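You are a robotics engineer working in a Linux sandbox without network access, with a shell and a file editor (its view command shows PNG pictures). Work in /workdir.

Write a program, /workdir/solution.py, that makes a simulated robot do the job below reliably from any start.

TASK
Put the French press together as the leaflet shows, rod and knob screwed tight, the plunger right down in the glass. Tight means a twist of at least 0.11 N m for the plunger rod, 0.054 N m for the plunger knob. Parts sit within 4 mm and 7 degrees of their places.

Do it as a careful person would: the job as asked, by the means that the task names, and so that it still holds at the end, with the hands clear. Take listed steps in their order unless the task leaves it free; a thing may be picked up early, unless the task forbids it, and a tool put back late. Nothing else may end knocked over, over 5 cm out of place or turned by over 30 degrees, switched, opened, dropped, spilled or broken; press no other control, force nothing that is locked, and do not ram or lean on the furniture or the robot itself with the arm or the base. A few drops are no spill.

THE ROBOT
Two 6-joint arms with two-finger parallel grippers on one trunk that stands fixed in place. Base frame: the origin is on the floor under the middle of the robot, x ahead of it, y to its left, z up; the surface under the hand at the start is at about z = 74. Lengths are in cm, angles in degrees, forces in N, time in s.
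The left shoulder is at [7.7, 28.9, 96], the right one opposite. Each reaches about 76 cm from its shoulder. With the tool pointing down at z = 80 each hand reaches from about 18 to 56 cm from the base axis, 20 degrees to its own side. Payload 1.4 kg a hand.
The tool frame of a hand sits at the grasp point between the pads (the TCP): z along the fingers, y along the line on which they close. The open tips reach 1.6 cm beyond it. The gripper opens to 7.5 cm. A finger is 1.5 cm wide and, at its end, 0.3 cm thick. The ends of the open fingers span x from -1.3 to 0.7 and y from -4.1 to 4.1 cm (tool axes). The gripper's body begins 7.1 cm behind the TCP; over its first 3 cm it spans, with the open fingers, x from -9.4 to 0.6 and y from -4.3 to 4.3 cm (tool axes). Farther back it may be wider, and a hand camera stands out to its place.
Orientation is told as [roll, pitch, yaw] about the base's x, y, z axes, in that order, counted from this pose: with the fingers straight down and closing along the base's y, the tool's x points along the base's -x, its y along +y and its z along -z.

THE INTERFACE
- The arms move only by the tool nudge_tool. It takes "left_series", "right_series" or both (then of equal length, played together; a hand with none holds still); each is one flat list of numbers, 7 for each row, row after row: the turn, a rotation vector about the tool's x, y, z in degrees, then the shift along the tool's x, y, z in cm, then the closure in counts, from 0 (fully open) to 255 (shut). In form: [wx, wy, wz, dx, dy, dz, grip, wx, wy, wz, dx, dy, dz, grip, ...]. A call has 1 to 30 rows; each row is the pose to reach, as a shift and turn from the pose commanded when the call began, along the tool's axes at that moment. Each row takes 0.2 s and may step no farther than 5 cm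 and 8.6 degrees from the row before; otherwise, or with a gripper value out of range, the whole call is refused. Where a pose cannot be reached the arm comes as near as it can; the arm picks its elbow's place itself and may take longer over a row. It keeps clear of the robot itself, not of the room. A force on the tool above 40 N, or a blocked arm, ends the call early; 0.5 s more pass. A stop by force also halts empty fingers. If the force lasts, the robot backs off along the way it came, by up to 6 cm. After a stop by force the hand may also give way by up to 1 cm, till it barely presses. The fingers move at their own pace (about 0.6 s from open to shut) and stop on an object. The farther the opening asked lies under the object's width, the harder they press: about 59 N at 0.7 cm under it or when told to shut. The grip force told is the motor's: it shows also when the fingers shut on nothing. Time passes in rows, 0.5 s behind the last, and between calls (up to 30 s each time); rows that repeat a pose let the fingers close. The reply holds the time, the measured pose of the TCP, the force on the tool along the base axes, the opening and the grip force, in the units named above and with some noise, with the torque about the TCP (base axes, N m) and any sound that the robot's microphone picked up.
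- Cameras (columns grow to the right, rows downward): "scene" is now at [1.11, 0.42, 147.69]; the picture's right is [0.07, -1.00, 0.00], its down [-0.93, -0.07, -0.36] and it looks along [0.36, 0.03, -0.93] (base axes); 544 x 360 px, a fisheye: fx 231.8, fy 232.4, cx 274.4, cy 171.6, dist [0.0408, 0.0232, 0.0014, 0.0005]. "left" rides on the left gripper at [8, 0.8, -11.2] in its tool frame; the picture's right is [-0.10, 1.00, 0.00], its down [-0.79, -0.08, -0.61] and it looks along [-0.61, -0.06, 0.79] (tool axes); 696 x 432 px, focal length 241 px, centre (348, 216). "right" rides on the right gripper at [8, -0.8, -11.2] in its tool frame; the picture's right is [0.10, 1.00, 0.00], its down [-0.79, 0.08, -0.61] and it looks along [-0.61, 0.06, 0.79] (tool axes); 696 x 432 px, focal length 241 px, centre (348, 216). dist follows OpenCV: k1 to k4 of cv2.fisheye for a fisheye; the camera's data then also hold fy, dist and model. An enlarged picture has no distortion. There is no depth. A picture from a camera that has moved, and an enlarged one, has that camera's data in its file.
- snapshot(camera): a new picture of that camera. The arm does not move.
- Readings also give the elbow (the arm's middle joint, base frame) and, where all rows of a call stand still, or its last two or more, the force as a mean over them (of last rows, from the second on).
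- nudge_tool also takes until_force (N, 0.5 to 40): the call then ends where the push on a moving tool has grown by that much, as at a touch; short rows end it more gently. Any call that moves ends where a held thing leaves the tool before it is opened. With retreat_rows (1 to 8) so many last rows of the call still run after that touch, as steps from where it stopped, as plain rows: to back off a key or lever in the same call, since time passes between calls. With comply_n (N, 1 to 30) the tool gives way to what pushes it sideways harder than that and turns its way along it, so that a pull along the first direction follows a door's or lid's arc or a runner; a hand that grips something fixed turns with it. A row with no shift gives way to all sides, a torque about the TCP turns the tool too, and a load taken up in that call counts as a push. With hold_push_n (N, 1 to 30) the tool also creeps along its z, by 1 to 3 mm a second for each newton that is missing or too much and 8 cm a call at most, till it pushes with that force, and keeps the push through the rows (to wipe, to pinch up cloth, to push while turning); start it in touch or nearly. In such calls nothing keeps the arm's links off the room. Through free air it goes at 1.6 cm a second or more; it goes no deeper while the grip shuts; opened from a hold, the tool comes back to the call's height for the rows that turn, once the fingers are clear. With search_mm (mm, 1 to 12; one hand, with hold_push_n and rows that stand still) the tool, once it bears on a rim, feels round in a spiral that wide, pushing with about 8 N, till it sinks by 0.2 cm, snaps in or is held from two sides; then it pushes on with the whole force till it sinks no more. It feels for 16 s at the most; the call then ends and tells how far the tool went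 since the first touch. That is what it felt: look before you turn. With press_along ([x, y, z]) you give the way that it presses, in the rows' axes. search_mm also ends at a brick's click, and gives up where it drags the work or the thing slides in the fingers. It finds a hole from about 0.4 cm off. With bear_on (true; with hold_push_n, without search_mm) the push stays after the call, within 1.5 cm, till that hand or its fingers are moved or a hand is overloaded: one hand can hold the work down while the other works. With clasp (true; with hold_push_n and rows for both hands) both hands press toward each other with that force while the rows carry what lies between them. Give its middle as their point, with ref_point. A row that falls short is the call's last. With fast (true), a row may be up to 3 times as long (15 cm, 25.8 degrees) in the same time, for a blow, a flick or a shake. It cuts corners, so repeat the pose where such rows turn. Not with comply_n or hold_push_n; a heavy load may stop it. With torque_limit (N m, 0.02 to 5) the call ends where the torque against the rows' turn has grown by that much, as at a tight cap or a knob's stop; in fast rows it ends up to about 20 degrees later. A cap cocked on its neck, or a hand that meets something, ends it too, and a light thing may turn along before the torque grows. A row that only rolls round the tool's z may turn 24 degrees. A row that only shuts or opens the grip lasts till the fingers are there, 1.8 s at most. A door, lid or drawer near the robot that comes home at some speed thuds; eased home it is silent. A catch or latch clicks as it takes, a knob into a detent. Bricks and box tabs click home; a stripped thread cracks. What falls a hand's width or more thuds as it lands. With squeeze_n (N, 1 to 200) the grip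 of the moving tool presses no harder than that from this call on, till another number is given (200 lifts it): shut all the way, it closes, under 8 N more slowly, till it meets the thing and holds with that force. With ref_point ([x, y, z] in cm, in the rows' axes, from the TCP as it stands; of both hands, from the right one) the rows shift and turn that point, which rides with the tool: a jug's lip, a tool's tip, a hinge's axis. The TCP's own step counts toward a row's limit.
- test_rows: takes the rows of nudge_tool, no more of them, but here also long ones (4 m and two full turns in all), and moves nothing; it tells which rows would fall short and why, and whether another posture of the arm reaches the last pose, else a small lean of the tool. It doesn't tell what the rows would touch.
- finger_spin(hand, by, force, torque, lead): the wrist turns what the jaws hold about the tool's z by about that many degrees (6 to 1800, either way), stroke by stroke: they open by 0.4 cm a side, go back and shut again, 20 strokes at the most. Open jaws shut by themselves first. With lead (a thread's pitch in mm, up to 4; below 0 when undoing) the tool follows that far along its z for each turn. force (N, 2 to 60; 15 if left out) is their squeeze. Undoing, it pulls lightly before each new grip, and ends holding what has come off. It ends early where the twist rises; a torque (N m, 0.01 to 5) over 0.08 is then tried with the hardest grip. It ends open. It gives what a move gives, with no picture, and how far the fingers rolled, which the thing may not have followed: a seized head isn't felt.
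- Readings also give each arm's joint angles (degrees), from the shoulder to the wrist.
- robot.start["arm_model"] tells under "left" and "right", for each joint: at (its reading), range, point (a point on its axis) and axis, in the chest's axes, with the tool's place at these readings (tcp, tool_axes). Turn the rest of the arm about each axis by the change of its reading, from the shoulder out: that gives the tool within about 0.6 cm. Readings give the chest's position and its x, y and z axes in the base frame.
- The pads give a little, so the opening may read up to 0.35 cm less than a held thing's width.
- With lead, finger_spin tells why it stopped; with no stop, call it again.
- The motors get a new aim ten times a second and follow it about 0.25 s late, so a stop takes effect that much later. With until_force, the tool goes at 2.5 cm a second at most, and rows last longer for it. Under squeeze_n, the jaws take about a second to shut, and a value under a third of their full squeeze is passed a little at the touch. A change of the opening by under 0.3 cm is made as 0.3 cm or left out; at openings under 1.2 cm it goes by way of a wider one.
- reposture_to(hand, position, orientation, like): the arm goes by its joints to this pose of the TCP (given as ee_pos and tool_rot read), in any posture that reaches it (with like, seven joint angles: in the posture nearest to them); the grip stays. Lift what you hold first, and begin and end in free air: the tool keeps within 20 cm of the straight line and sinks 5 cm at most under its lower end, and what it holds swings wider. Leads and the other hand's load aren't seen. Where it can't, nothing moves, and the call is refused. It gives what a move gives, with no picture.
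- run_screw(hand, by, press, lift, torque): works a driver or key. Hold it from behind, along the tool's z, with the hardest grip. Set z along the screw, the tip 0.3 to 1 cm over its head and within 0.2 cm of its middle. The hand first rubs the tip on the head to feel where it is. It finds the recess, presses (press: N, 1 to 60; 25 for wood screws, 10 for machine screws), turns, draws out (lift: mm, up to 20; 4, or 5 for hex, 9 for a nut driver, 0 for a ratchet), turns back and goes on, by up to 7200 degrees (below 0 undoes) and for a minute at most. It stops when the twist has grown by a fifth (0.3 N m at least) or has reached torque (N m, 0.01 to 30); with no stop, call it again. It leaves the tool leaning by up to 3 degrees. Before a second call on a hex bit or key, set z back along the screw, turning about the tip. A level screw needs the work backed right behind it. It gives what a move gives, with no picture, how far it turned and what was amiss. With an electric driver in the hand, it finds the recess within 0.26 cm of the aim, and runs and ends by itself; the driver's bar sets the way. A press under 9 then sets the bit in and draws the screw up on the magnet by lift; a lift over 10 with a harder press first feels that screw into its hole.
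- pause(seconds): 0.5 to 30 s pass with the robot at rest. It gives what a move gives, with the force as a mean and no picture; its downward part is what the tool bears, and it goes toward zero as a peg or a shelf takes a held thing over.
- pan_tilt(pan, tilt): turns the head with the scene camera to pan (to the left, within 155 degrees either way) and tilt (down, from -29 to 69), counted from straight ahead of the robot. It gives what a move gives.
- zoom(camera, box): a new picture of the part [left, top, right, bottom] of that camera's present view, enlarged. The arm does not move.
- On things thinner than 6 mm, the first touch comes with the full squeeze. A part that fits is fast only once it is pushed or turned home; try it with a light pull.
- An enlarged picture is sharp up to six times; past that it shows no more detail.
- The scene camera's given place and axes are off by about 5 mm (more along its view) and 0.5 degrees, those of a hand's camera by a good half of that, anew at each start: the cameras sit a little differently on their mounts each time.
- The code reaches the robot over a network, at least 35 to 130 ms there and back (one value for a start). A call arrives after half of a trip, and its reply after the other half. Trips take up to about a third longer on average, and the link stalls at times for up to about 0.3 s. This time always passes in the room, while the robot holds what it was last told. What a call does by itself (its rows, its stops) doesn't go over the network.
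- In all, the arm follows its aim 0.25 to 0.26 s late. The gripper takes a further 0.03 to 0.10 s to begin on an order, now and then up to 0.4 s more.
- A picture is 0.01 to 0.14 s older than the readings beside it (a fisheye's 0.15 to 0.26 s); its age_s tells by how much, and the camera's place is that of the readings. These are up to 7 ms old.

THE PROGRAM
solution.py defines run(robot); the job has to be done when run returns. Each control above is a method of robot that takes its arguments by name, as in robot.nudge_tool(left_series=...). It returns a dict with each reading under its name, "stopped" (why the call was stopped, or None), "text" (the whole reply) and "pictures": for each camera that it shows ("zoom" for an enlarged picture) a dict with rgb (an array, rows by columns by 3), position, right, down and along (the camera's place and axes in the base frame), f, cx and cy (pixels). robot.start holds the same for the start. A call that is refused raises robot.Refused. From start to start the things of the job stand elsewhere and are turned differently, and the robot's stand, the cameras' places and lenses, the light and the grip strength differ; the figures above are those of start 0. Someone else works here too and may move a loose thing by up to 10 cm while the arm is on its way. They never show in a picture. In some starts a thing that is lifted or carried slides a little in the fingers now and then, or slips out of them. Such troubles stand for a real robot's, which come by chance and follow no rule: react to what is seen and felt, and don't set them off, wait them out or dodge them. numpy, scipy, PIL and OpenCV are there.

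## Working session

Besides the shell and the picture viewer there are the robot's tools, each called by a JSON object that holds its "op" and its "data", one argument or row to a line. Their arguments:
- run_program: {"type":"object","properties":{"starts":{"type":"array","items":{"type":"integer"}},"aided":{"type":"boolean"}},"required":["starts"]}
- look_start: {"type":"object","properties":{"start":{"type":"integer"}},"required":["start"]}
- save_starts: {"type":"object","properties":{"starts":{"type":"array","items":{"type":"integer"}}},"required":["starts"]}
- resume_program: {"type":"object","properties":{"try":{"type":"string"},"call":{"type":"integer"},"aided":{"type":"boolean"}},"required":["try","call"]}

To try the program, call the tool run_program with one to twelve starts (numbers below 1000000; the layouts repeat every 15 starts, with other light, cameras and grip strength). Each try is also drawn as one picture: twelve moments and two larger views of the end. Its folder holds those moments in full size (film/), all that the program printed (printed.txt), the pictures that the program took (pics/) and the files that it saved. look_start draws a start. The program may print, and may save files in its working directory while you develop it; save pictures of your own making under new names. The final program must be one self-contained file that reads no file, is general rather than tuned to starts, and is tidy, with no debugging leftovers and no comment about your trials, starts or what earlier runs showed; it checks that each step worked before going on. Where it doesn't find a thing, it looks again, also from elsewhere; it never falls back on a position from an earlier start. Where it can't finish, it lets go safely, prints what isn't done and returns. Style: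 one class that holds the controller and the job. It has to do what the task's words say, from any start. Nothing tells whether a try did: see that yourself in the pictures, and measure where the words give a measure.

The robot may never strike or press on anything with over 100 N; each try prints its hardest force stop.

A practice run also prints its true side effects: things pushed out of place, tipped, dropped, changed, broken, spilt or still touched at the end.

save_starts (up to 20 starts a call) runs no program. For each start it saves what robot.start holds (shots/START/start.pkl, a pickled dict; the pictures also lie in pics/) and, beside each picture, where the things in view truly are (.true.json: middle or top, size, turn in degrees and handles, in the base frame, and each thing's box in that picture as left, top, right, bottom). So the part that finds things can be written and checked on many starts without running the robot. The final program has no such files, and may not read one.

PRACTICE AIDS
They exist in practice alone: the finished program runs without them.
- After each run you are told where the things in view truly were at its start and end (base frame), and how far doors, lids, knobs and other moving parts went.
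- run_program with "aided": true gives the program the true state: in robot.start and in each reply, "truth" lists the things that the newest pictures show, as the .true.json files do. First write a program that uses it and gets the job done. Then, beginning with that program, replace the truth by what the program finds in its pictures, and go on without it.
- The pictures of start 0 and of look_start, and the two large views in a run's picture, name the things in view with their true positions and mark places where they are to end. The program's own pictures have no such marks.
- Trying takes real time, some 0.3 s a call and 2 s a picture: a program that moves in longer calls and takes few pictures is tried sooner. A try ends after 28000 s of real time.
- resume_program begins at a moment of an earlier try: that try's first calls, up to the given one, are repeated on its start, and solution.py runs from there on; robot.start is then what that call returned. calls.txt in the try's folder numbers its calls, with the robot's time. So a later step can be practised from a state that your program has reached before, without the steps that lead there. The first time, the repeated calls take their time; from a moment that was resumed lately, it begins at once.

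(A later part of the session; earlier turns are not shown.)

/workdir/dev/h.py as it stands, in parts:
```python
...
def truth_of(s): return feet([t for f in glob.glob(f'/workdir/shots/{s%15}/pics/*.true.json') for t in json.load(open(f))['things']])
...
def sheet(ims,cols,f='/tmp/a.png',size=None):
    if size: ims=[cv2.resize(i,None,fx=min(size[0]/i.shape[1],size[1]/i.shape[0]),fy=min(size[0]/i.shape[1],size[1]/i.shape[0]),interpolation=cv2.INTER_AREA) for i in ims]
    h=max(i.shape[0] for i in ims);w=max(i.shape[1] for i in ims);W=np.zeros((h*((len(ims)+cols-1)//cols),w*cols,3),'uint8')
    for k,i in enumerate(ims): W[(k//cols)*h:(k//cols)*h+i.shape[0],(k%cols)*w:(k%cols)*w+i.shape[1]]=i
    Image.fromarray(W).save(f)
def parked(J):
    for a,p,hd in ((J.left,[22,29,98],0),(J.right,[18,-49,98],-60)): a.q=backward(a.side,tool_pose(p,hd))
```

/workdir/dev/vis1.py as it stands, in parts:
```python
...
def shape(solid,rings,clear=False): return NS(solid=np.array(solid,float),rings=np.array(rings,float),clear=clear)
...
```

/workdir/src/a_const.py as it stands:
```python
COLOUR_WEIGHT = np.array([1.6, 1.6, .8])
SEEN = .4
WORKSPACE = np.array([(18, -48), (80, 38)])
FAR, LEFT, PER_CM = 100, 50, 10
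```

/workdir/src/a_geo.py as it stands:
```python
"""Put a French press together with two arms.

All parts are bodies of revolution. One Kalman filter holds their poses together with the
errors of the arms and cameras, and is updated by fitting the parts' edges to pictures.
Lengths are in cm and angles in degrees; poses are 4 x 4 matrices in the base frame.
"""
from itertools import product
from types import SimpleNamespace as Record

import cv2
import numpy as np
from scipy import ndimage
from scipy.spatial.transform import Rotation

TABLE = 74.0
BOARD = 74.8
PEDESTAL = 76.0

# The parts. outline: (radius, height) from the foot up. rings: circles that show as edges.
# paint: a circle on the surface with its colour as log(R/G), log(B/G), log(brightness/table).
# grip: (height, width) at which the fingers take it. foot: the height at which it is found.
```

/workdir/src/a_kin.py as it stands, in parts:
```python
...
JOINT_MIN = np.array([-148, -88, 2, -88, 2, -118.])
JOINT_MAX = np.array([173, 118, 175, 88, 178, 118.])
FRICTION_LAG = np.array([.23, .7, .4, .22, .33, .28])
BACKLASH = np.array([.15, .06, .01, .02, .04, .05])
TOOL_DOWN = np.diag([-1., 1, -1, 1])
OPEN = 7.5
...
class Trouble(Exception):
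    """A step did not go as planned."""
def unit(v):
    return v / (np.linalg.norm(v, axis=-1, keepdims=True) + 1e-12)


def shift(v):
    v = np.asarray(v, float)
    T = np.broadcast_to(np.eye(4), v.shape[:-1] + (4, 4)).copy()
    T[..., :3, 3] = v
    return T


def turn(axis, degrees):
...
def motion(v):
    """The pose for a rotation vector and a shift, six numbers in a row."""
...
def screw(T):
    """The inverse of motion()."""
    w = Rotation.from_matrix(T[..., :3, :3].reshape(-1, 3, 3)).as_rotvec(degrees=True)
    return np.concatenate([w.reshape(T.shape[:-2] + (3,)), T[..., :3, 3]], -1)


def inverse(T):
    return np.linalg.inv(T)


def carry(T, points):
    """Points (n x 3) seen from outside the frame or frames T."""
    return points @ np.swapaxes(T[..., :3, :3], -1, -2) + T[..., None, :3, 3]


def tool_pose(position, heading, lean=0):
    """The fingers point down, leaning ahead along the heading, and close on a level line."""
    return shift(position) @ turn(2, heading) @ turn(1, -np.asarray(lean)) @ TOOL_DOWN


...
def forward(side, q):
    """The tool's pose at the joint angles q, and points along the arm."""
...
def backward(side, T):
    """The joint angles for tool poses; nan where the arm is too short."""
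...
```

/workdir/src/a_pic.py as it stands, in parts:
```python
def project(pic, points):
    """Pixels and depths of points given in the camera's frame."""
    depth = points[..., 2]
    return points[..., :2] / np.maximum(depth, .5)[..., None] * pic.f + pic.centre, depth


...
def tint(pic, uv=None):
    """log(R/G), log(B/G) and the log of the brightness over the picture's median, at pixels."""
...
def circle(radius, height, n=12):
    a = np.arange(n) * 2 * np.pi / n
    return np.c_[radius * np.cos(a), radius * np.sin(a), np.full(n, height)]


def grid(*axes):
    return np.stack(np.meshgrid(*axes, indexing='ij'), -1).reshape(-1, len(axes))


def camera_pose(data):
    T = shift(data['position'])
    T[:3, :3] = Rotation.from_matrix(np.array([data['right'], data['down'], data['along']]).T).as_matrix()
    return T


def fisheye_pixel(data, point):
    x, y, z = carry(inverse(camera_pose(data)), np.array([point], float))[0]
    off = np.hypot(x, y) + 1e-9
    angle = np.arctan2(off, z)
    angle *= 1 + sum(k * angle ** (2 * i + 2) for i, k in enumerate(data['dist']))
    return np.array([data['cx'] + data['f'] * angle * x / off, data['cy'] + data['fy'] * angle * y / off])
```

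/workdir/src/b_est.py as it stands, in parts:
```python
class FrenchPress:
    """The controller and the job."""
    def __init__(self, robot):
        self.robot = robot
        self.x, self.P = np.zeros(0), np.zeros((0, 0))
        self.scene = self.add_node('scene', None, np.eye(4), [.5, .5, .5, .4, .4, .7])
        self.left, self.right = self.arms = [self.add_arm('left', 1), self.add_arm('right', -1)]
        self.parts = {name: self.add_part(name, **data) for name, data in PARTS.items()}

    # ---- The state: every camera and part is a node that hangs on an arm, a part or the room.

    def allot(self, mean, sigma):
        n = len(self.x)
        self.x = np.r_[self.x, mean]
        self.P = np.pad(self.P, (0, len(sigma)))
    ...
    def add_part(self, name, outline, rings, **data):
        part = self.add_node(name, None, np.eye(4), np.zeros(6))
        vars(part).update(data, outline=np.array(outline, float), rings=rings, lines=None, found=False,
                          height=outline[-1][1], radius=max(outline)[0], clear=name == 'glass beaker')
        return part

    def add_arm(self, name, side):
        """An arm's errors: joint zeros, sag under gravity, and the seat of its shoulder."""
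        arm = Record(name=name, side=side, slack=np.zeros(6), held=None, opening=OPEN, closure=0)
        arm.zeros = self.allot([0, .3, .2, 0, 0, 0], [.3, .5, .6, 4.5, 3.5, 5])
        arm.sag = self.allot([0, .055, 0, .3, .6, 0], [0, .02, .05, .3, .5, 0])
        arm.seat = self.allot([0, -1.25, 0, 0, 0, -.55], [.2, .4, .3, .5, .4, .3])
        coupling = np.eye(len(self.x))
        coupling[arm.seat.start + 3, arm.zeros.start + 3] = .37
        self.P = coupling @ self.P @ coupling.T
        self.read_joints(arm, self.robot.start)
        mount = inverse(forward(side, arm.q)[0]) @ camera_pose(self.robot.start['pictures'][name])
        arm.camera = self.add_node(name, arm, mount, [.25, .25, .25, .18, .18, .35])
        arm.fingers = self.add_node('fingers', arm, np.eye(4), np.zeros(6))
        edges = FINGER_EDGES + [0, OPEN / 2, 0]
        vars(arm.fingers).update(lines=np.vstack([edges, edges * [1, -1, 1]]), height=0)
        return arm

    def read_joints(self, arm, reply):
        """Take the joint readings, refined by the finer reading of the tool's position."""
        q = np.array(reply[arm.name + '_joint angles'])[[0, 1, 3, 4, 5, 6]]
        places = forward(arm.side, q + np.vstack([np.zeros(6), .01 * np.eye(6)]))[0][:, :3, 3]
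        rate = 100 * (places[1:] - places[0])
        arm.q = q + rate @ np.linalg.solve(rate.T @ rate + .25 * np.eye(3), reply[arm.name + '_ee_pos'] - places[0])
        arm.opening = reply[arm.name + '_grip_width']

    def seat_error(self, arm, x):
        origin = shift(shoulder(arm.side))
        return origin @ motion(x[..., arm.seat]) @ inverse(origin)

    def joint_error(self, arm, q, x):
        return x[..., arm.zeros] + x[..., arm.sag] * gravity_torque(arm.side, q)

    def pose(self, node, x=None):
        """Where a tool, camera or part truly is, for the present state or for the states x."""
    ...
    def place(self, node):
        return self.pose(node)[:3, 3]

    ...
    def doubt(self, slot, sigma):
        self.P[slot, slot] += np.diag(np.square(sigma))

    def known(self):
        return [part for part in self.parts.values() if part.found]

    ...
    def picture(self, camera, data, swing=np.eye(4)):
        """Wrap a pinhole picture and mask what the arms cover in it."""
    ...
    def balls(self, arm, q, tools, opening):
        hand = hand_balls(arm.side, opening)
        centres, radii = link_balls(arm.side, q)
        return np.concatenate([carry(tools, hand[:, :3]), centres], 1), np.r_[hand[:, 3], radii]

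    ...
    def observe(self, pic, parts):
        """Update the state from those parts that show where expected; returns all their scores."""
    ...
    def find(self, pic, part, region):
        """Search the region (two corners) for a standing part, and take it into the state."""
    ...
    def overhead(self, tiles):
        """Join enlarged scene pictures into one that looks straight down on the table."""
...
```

View /tmp/a.png

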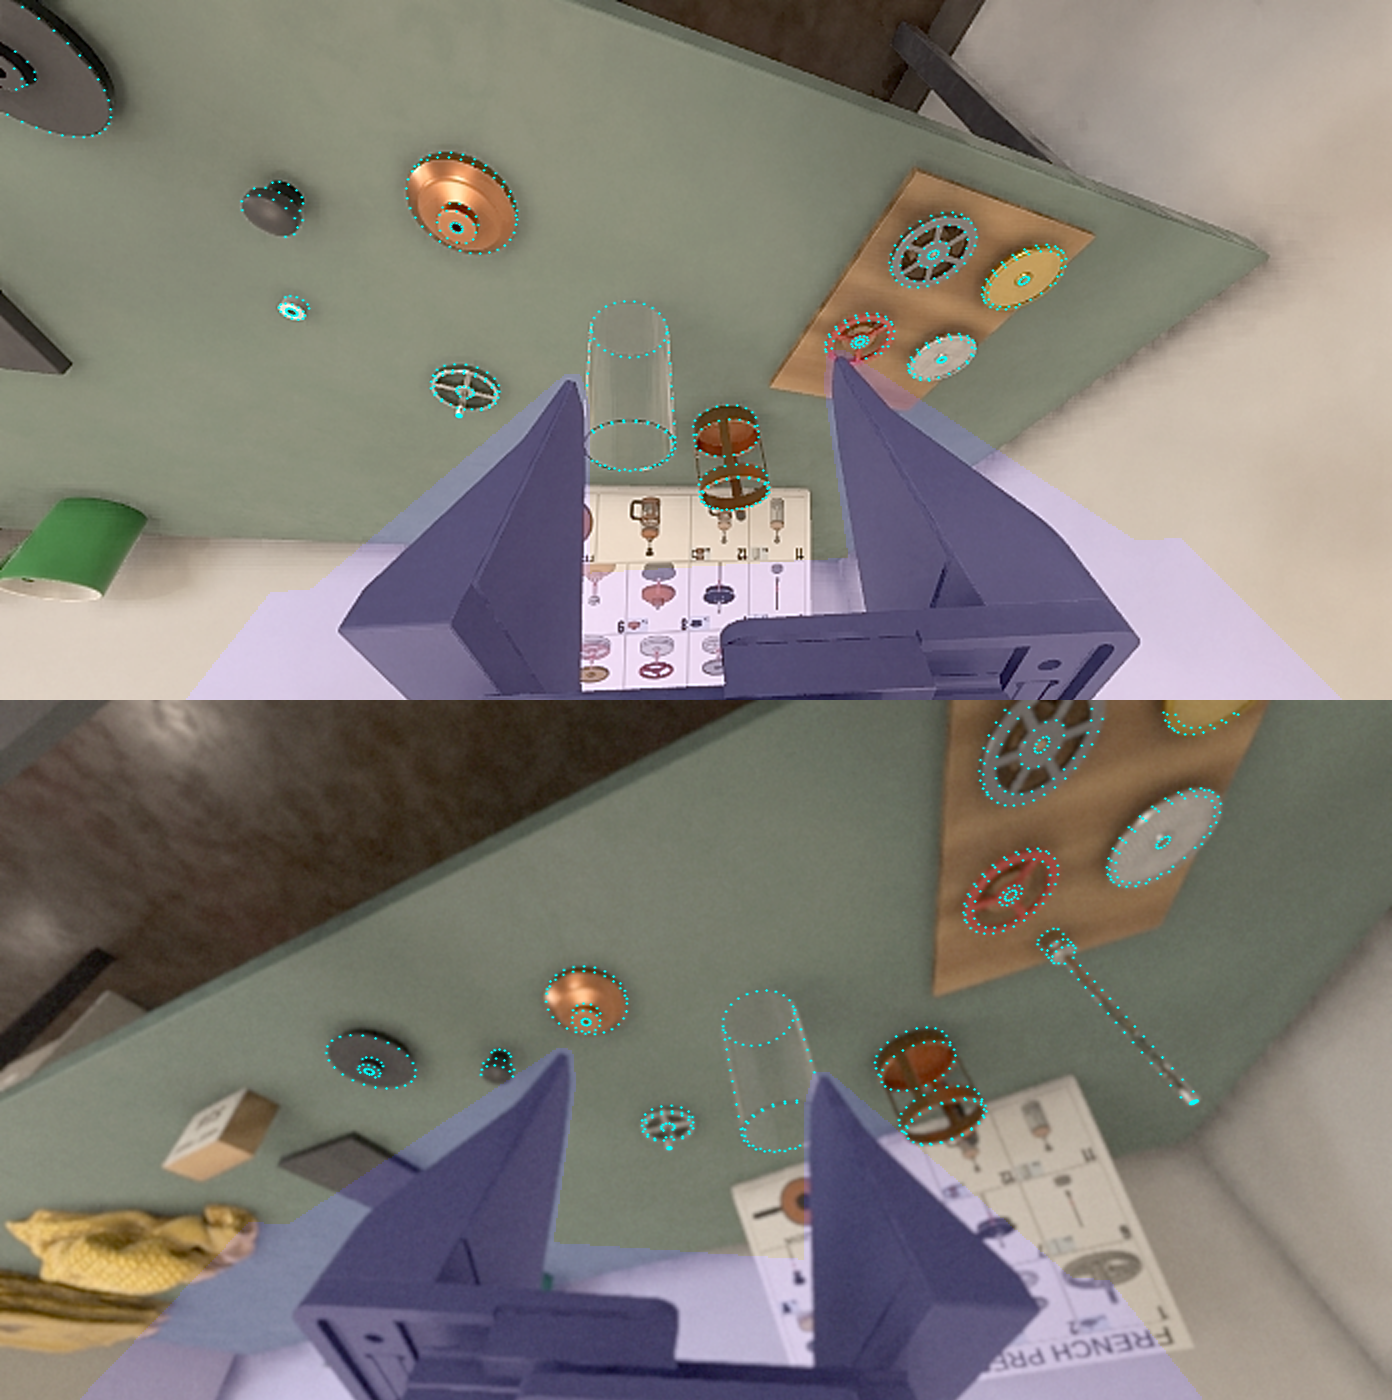

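```bash
cd /workdir/src; python3 - <<'EOF'
s=open('b_est.py').read()
s=s.replace("""        arm = Record(name=name, side=side, slack=np.zeros(6), held=None, opening=OPEN, closure=0)
""","""        arm = Record(name=name, side=side, held=None, closure=0, command=None,
                     slack=np.zeros(6), way=np.zeros(6), bias=np.zeros(6))
""")
s=s.replace("""        arm.opening = reply[arm.name + '_grip_width']
""","""        arm.opening = reply[arm.name + '_grip_width']
        arm.force = np.array(reply[arm.name + '_contact_force'])
        arm.torque = np.array(reply[arm.name + '_wrist_torque'])
""")
s=s.replace("""        self.parts = {name: self.add_part(name, **data) for name, data in PARTS.items()}
""","""        self.parts = {name: self.add_part(name, **data) for name, data in PARTS.items()}
        (self.cross, self.silver, self.red, self.gold, self.spiral, self.rod, self.guard, self.lid,
         self.bush, self.knob, self.glass, self.frame) = self.parts.values()
        self.random = np.random.default_rng(0)
        self.room = self.view = None
        self.handle = 0
""")
s=s.replace("coupling[arm.seat.start + 3, arm.zeros.start + 3] = .37","coupling[arm.seat.start + 3, arm.zeros.start + 3] = .38")
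s=s.replace("[0, -1.25, 0, 0, 0, -.55], [.2, .4, .3, .5, .4, .3]","[0, -1.15, 0, 0, 0, -.3], [.2, .35, .3, .4, .3, .3]")
open('b_est.py','w').write(s)
s=open('a_const.py').read()+"PARKED = {'left': ([22, 29, 98], 0), 'right': ([18, -49, 98], -60)}\n";open('a_const.py','w').write(s)
s=open('a_kin.py').read()
s+='''

def between(start, end, fractions):
    """Poses on the straight way from one pose to another."""
    k = np.asarray(fractions)[:, None]
    T = start @ motion(k * screw(inverse(start) @ end) * [1, 1, 1, 0, 0, 0])
    T[:, :3, 3] = start[:3, 3] + k * (end[:3, 3] - start[:3, 3])
    return T


def distance(start, end):
    """The length of a move, with 3 degrees counting as 1 cm."""
    move = screw(inverse(start) @ end)
    return np.maximum(np.linalg.norm(move[..., :3], axis=-1) / 3, np.linalg.norm(move[..., 3:], axis=-1))


def lifted(T, height):
    return shift([0, 0, height]) @ T


def swing(source, target):
    """The least turn that takes one direction to another."""
    axis = np.cross(source, target)
    return motion(np.r_[unit(axis) * np.degrees(np.arctan2(np.linalg.norm(axis), np.dot(source, target))), 0, 0, 0])


def tilt(T):
    return np.degrees(np.arccos(np.clip(T[2, 2], -1, 1)))
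'''
open('a_kin.py','w').write(s)
EOF
cat > c_mot.py <<'EOF'

    # ---- Looking

    def zoom(self, camera, centre, half_size, limits):
        half = np.minimum(half_size, np.array(limits) / 2)
        centre = np.clip(centre, half, limits - half)
        box = [int(v) for v in np.r_[centre - half, centre + half]]
        return self.robot.zoom(camera=camera, box=box)['pictures']['zoom']

    def scene_zoom(self, point, half_size):
        return self.zoom('scene', fisheye_pixel(self.view, point), half_size, self.view['rgb'].shape[1::-1])

    def scene_picture(self, point, half_size=45):
        data = self.scene_zoom(point, half_size)
        self.scene.rest = camera_pose(data)
        return self.picture(self.scene, data)

    def hand_picture(self, arm, point=None, extent=None):
        """The hand camera's whole view, or the part of it within extent of a point."""
        if point is None:
            return self.picture(arm.camera, self.robot.snapshot(camera=arm.name)['pictures'][arm.name])
        lens = self.robot.start['pictures'][arm.name]
        size = np.array(lens['rgb'].shape[1::-1])
        x, y, z = carry(inverse(self.pose(arm.camera)), point[None])[0]
        centre = np.array([lens['cx'], lens['cy']]) + lens['f'] * np.array([x, y]) / z
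        half = max(lens['f'] * extent / z, size[1] / 8) * size / size[1]
        return self.picture(arm.camera, self.zoom(arm.name, centre, half, size))

    def root(self, part):
        while part.parent is not None and part.parent.name in PARTS:
            part = part.parent
        return part

    def group(self, part):
        """The part and all that rides on it."""
        riders = [other for other in self.known() if other.parent is part]
        return [part] + [member for rider in riders for member in self.group(rider)]

    def standing(self):
        return [part for part in self.known() if self.root(part).parent is None]

    def survey(self):
        """With the arms out of the way, find every loose part that is not where it was."""
        for arm in self.arms:
            self.park(arm)
        pic = self.overhead([self.scene_zoom((x, y * spread, TABLE), 56)
                             for x, spread in ((31, .9), (60, 1.15)) for y in (20, -5, -31)])
        if self.known():
            scores = self.observe(pic, self.standing())
            for part in self.standing():
                if part.parent is None and scores[part.name] <= CLEAR_SIGHT:
                    part.found = False
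        for part in sorted(self.parts.values(), key=lambda part: -part.radius - np.linalg.norm(part.colour)):
            if not part.found:
                self.find(pic, part, WORKSPACE)
        if self.frame.found:
            self.find_handle(pic)
        if self.room is None:
            self.map_room(pic)

    def find_handle(self, pic):
        angles = np.arange(0, 360, 4)
        T = self.eye(pic) @ self.pose(self.frame) @ turn(2, angles)
        colours = tint(pic, project(pic, carry(T, HANDLE))[0])
        self.handle = angles[np.linalg.norm(colours - self.knob.colour, axis=-1).clip(0, .6).mean(1).argmin()]

    def map_room(self, pic):
        """Tell the bare table from the board, the wall and other things on it, on a 1 cm grid."""
        eye, skipped = self.eye(pic), pic.mask.copy()
        for part in self.known():
            points = np.vstack([circle(part.radius + 1, z) for z in (0, part.height + .3)])
            if part is self.frame:
                points = np.vstack([points] + [carry(turn(2, self.handle + a), 1.15 * HANDLE) for a in (-10, 10)])
            uv = project(pic, carry(eye @ self.pose(part), points))[0]
            cv2.fillConvexPoly(skipped, cv2.convexHull(uv.astype(np.int32)), 1)
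        cells = grid(np.arange(FAR + 1), np.arange(-60, 61), [TABLE]).reshape(FAR + 1, -1, 3)
        uv = project(pic, carry(eye, cells))[0]
        inside = (uv > 0).all(-1) & (uv < np.array(skipped.shape[::-1]) - 1).all(-1)
        inside[inside] = skipped[uv[inside][:, 1].astype(int), uv[inside][:, 0].astype(int)] == 0
        colour = ndimage.median_filter(tint(pic)[::2, ::2, :2], (3, 3, 1))
        colour = colour[tuple(np.clip(uv[..., 1 - i] / 2, 0, colour.shape[i] - 1).astype(int) for i in (0, 1))]
        off = colour - np.median(colour[30:70, 25:70][inside[30:70, 25:70]], 0)
        kinds = np.select([np.linalg.norm(off, axis=-1) < .08, off[..., 0] - off[..., 1] > .4], [0, 1], 2)
        wall = np.percentile(cells[inside & (kinds == 0)][:, 1], 99.5)
        kinds = kinds[tuple(ndimage.distance_transform_edt(~inside, return_distances=False, return_indices=True))]
        bare = ndimage.binary_closing(np.pad(kinds == 0, 2, 'edge'), np.ones((2, 2)))[2:-2, 2:-2]
        top = np.maximum.accumulate(ndimage.binary_opening(bare, np.ones((1, 5))), 0)
        front = np.median(top.argmax(0)[20:70])
        on_board = [self.place(part) for part in self.known() if part.foot > TABLE]
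        near = np.linalg.norm((cells[:, :, None] - np.reshape(on_board, (-1, 3)))[..., :2], axis=-1).min(-1, initial=99) < 11
        board = ndimage.binary_dilation(ndimage.binary_opening(near & (kinds == 1), np.ones((3, 3))), np.ones((3, 3)))
        clutter = ~bare & ~board & (cells[..., 0] > front + 2) & (cells[..., 1] < wall - 1)
        clutter = ndimage.binary_fill_holes(ndimage.binary_opening(clutter, np.ones((2, 2))))
        labels = ndimage.label(clutter)[0]
        backed = clutter & np.isin(labels, labels[-1])
        heights = np.where(backed, np.minimum(4.7 * ndimage.distance_transform_edt(backed), 30), 7 * clutter)
        self.room = Record(
            wall=wall, floor=np.where(board, BOARD, TABLE),
            free=ndimage.distance_transform_edt(bare & ~board & (cells[..., 0] > front) & (cells[..., 1] < wall)),
            gaps=ndimage.distance_transform_edt(np.arange(60) >= heights[..., None]) - .5,
            posts=[(x, y, (BOARD + 76.6) / 2, 1.5, .9, 0) for x, y, _ in on_board])

    # ---- Keeping clear

    def cylinders(self, part):
        """The part as upright cylinders: middle, radius, half height and rounding."""
        T, solids = self.pose(part), []
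        slim = [z for r, z in part.outline if r < .45 * part.radius and z > 0 and part is not self.frame]
        steps = [0] + slim[:1] + [part.height]
        for low, high in zip(steps, steps[1:]):
            radius = max([r for r, z in part.outline if low < z <= high] + [.3])
            solids.append((*(T @ [0, 0, (low + high) / 2, 1])[:3], radius, (high - low) / 2, 0))
        if part is self.frame:
            solids += [(*(T @ turn(2, self.handle) @ [r, 0, 4.6, 1])[:3], 1, 4.2, 0) for r in (4.5, 6.1, 7.7)]
        return solids

    def clearance(self, arm, tools, opening, ignore=(), load=None):
        """For tool poses: the room left around the arm and its load, and under them (-9 out of reach).

        load is (parts, the tool's pose at which they are where they are now).
        """
        q = backward(arm.side, inverse(self.seat_error(arm, self.x)) @ tools) - self.x[arm.zeros]
        ok = ((q > JOINT_MIN + 2.5) & (q < JOINT_MAX - 2.5)).all(-1)
        around, under = np.full((2, len(tools)), -9.)
        if not ok.any():
            return around, under
        centres, radii = self.balls(arm, q[ok], tools[ok], opening)
        sizes = np.c_[0 * radii, 0 * radii, radii]
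        if load is None and arm.held is not None:
            load = self.group(arm.held), self.pose(arm)
        if load is not None:
            solids = np.array([solid for part in load[0] for solid in self.cylinders(part)])
            centres = np.concatenate([centres, carry(tools[ok] @ inverse(load[1]), solids[:, :3])], 1)
            sizes, ignore = np.vstack([sizes, solids[:, 3:]]), [*ignore, *load[0]]
        x, y, z = centres.astype(np.float32).transpose(2, 0, 1)
        wide, high, rounding = sizes.astype(np.float32).T
        other = self.left if arm is self.right else self.right
        things = [(*centre, 0, 0, radius + .5) for centre, radius in
                  zip(*(np.squeeze(a) for a in self.balls(other, other.q[None], self.pose(other)[None], OPEN)))
                  if radius > 1.5] + [TRUNK, (*self.place(other), 0, 0, 4.5)]
        things += [solid for part in self.known() if not any(part is p for p in ignore) for solid in self.cylinders(part)]
        gaps = np.full(x.shape, 20, np.float32)
        floor = TABLE
        if self.room is not None:
            things += self.room.posts
            gaps = ndimage.map_coordinates(self.room.gaps, [x, y + 60, z - TABLE], order=1, mode='nearest')
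            gaps = np.minimum(gaps, self.room.wall - y) - wide
            floor = ndimage.map_coordinates(self.room.floor, [x, y + 60], order=0, mode='nearest')
        for cx, cy, cz, radius, half, round_ in np.array(things, np.float32):
            level = np.maximum(np.sqrt((x - cx) ** 2 + (y - cy) ** 2) - wide - radius, 0)
            gaps = np.minimum(gaps, np.sqrt(level ** 2 + np.maximum(abs(z - cz) - high - half, 0) ** 2) - round_)
        around[ok], under[ok] = (gaps - rounding).min(1), (z - high - rounding - floor).min(1)
        return around, under

    def route(self, arm, goal):
        """Waypoints to the goal that keep well clear of everything."""
        start = self.pose(arm)

        def room(tools):
            return np.minimum(*self.clearance(arm, tools, arm.opening))

        least = min(1.8, room(np.array([start, goal])).min() - .3)
        for count, scatter in ((0, 0), (26, 9), (60, 15), (90, 22)):
            ends = [lifted(T, h) for T in (start, goal) for h in (4, 9, 15, 21)] if count else []
            extra = between(start, goal, self.random.random(3 * count + 1))
            for T in extra:
                if arm.held is None:
                    T[:] = T @ turn(1, self.random.uniform(-10, 30))
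                T[:3, :3] = turn(2, self.random.normal(0, 2 * scatter))[:3, :3] @ T[:3, :3]
                T[:3, 3] += self.random.normal([-3, 0, 6], scatter)
            nodes = np.array([*ends, *extra])
            nodes = np.array([start, goal, *nodes[room(nodes) > least + .7][:count]])
            pairs = [(i, j) for j in range(len(nodes)) for i in range(j)]
            lengths = distance(nodes[[i for i, _ in pairs]], nodes[[j for _, j in pairs]])
            near = np.argsort(lengths)[:8 * count + 1]
            ways = [between(*nodes[list(pairs[k])], np.linspace(0, 1, int(lengths[k] / 2) + 3)) for k in near]
            gaps = np.split(room(np.vstack(ways)), np.cumsum([len(way) for way in ways])[:-1])
            if not count and gaps[0].min() > min(5, max(gaps[0][[0, -1]].min() - .3, 0)) and (
                    lengths[0] < 12 or gaps[0].min() > 4):
                return [goal]
            costs = np.zeros((len(nodes), len(nodes)))
            for k, gap in zip(near, gaps):
                if gap.min() > max(least, -3):
                    costs[pairs[k]] = 3 + lengths[k] * (1 + .06 * np.mean(np.maximum(7 - gap, 0) ** 2))
            before = dijkstra(costs, directed=False, indices=1, return_predecessors=True)[1]
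            if count and before[0] >= 0:
                path = [before[0]]
                while path[-1] != 1:
                    path.append(before[path[-1]])
                return list(nodes[path])
        raise Trouble('there is no clear way for the %s hand' % arm.name)

    # ---- Moving

    def aim(self, arm, tools):
        """The joint angles that truly put the tool at these poses."""
        q = backward(arm.side, inverse(self.seat_error(arm, self.x)) @ tools)
        if np.isnan(q).any():
            raise Trouble('the %s arm is too short' % arm.name)
        return q - self.joint_error(arm, q - self.x[arm.zeros], self.x)

    def take_over(self, arm):
        """Make the commanded pose known by ordering the arm to where it is."""
        q = np.clip(arm.q, JOINT_MIN + .5, JOINT_MAX - .5)
        T = forward(arm.side, q)[0]
        angles = Rotation.from_matrix((T @ TOOL_DOWN)[:3, :3]).as_euler('xyz', degrees=True)
        reply = self.robot.reposture_to(hand=arm.name, position=T[:3, 3].tolist(), orientation=angles.tolist(),
                                        like=np.insert(q, 2, 0).tolist())
        self.read_joints(arm, reply)
        arm.command, arm.way, arm.bias = q, np.zeros(6), np.zeros(6)

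    def send(self, arm, commands, **options):
        """Play rows of commanded joint angles."""
        for first in range(0, len(commands), 30):
            chunk = commands[first:first + 30]
            moves = screw(inverse(forward(arm.side, arm.command)[0]) @ forward(arm.side, chunk)[0])
            rows = np.c_[moves, np.full(len(moves), arm.closure)].round(4)
            reply = self.robot.nudge_tool(**{arm.name + '_series': rows.ravel().tolist()}, **options)
            self.read_joints(arm, reply)
            arm.command = chunk[-1]
            if reply['stopped']:
                arm.command = None
                raise Trouble('the %s arm stopped: %s' % (arm.name, reply['stopped']))

    def follow(self, arm, path, touching=False):
        """Lead the joints along a path, each command ahead by the joint's friction and backlash."""
        if arm.command is None:
            self.take_over(arm)
        start = reached = turned = arm.q + arm.slack
        commands, moved = [], np.zeros(6, bool)
        for q in path:
            active = abs(q - reached) > .03
            way = np.where(active, np.sign(q - reached), arm.way)
            turned = np.where(way != arm.way, reached, turned)
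            arm.way, reached, moved = way, np.where(active, q, reached), moved | active
            commands.append(np.where(moved, reached + arm.bias + way * (FRICTION_LAG + BACKLASH), arm.command))
        self.send(arm, np.clip(commands + commands[-1:], JOINT_MIN, JOINT_MAX))
        arm.slack = np.clip(turned - arm.q, -BACKLASH, BACKLASH)
        if not touching:
            lag = arm.command - arm.q - arm.way * FRICTION_LAG
            arm.bias = np.where(moved, np.clip(lag, -2, 2), arm.bias)
        self.doubt(arm.zeros, DRIFT * np.sqrt(np.minimum(abs(np.array(path) - start).max(0).max() / 30, 1) + .02))

    def move(self, arm, *goals, speed=16, touching=False):
        """Move the tool along straight lines, easing in and out of each."""
        start, tools = self.pose(arm), []
        for goal in goals:
            n = int(distance(start, goal) * np.pi / 2 / min(.2 * speed, 2.1)) + 2
            tools.extend(between(start, goal, .5 - .5 * np.cos(np.pi * np.arange(1, n + 1) / n)))
            start = goal
        self.follow(arm, self.aim(arm, np.array(tools)), touching)

    def travel(self, arm, goal):
        self.move(arm, *self.route(arm, goal))

    def park(self, arm):
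        goal = tool_pose(*PARKED[arm.name])
        if arm.held is not None:
            goal = swing(self.pose(arm.held)[:3, 2], [0, 0, 1]) @ self.pose(arm)
            goal = turn(2, PARKED[arm.name][1] - np.degrees(np.arctan2(-goal[0, 1], goal[1, 1]))) @ goal
            goal[:3, 3] = PARKED[arm.name][0]
        if distance(self.pose(arm), goal) > 4:
            self.travel(arm, goal) if self.room else self.move(arm, goal)

    def settle(self, arm, goal, point=(0, 0, 0), tolerance=.04, height_tolerance=.15):
        """Bring a point of the tool exactly where it is in the goal pose, with few and light joints."""
        point, weight = np.r_[point, 1], np.array([1, 1, tolerance / height_tolerance])
        for _ in range(5):
            now = self.pose(arm)
            miss = ((goal - now) @ point)[:3]
            if np.linalg.norm(miss * weight) < tolerance:
                return
            q = arm.q + arm.slack
            places = (forward(arm.side, q + self.x[arm.zeros] + np.vstack([np.zeros(6), .01 * np.eye(6)]))[0] @ point)
            rate = 100 * (places[1:, :3] - places[0, :3]) * weight
            for joints in [3, 4], [0, 3, 4], [1, 3, 4], [2, 3, 4], [0, 1, 2]:
                step = np.zeros(6)
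                step[joints] = np.linalg.solve(rate[joints] @ rate[joints].T + 1e-4 * np.eye(len(joints)),
                                               rate[joints] @ (miss * weight))
                if np.linalg.norm(step @ rate - miss * weight) < .7 * tolerance and abs(step).max() < .8:
                    self.follow(arm, [q + step])
                    break
            else:
                self.move(arm, goal, speed=5)

    def grip(self, arm, opening, force=None):
        arm.closure = int(round(255 * np.clip(1 - opening / OPEN, 0, 1)))
        if arm.command is None:
            self.take_over(arm)
        self.send(arm, np.tile(arm.command, (2, 1)), **({'squeeze_n': force} if force else {}))

    def calibrate(self, arm):
        """Learn the errors of the arm and its camera from a few views of the parts."""
        for position, heading, lean in CALIBRATION_VIEWS:
            goal = tool_pose(np.multiply(position, [1, arm.side, 1]), heading * arm.side, lean)
            self.move(arm, goal)
            pic = self.hand_picture(arm)
            self.observe(pic, [arm.fingers])
            self.observe(pic, self.known())
        self.park(arm)
EOF
cat >> a_const.py <<'EOF'
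CLEAR_SIGHT = .55
HANDLE = np.array([(5, 0, 8), (6.3, 0, 8), (7.5, 0, 7.6), (8, 0, 6.5), (8, 0, 5), (8, 0, 3.5), (7.5, 0, 2.2)])
TRUNK = (0, 0, 110, 8, 40, 0)
DRIFT = np.array([.05, .06, .06, .1, .1, .1])
CALIBRATION_VIEWS = [((30, 12, 98), -10, 0), ((28, 20, 99), -55, 0), ((30, 0, 98), 25, 15)]
EOF
sed -i 's/^from scipy.spatial.transform import Rotation/from scipy.sparse.csgraph import dijkstra\n&/; /^from itertools/d' a_geo.py
cd ../dev; cat > u4.py <<'EOF'
exec(open('h.py').read())
ims=[]
for s in map(int,sys.argv[1:]):
    log=pickle.load(open(glob.glob(f'../runs/01[23]_start{s}/log.pkl')[0],'rb'));J=FrenchPress(Record(start=log['start']));parked(J)
    T=iter(log['tiles']);J.scene_zoom=lambda *a:next(T)['pictures']['zoom'];J.park=lambda a:0
    t=time.time();J.survey();F=truth_of(s);E=np.array([J.place(p)-F[p.name] for p in J.known()])
    yaw=[t['yaw'] for t in log['scene']['truth'] if t['name']=='press frame']
    print(s,len(E),E.std(0),'%.1fs'%(time.time()-t),'handle',J.handle,np.mod(yaw,360),'wall',J.room.wall)
    r=J.room;im=np.dstack([(r.gaps<0).sum(2)*8,np.minimum(r.free*20,200),(r.floor>TABLE)*255]).astype('uint8')[::-1,::-1]
    ims.append(cv2.resize(im,None,fx=3,fy=3,interpolation=0))
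    J.room.s=s;pickle.dump({k:v for k,v in vars(J).items() if k not in('scene_zoom','park')},open(f'/tmp/J{s}.pkl','wb'))
sheet(ims,4)
EOF
python3 u4.py 0 1 2 3 4 5 7
```

```text
0 12 [0.05 0.05 0.  ] 3.9s handle 224 [222.] wall 43.0
1 12 [0.14 0.15 0.  ] 3.6s handle 24 [28.] wall 49.0
2 12 [0.05 0.05 0.  ] 3.7s handle 132 [126.] wall 43.0
3 12 [0.17 0.1  0.  ] 3.7s handle 220 [216.] wall 43.0
4 12 [0.13 0.08 0.  ] 3.5s handle 68 [74.] wall 42.0
5 12 [0.05 0.03 0.  ] 3.5s handle 332 [262.] wall 43.0
7 12 [0.2 0.1 0. ] 3.6s handle 204 [203.] wall 48.0
```

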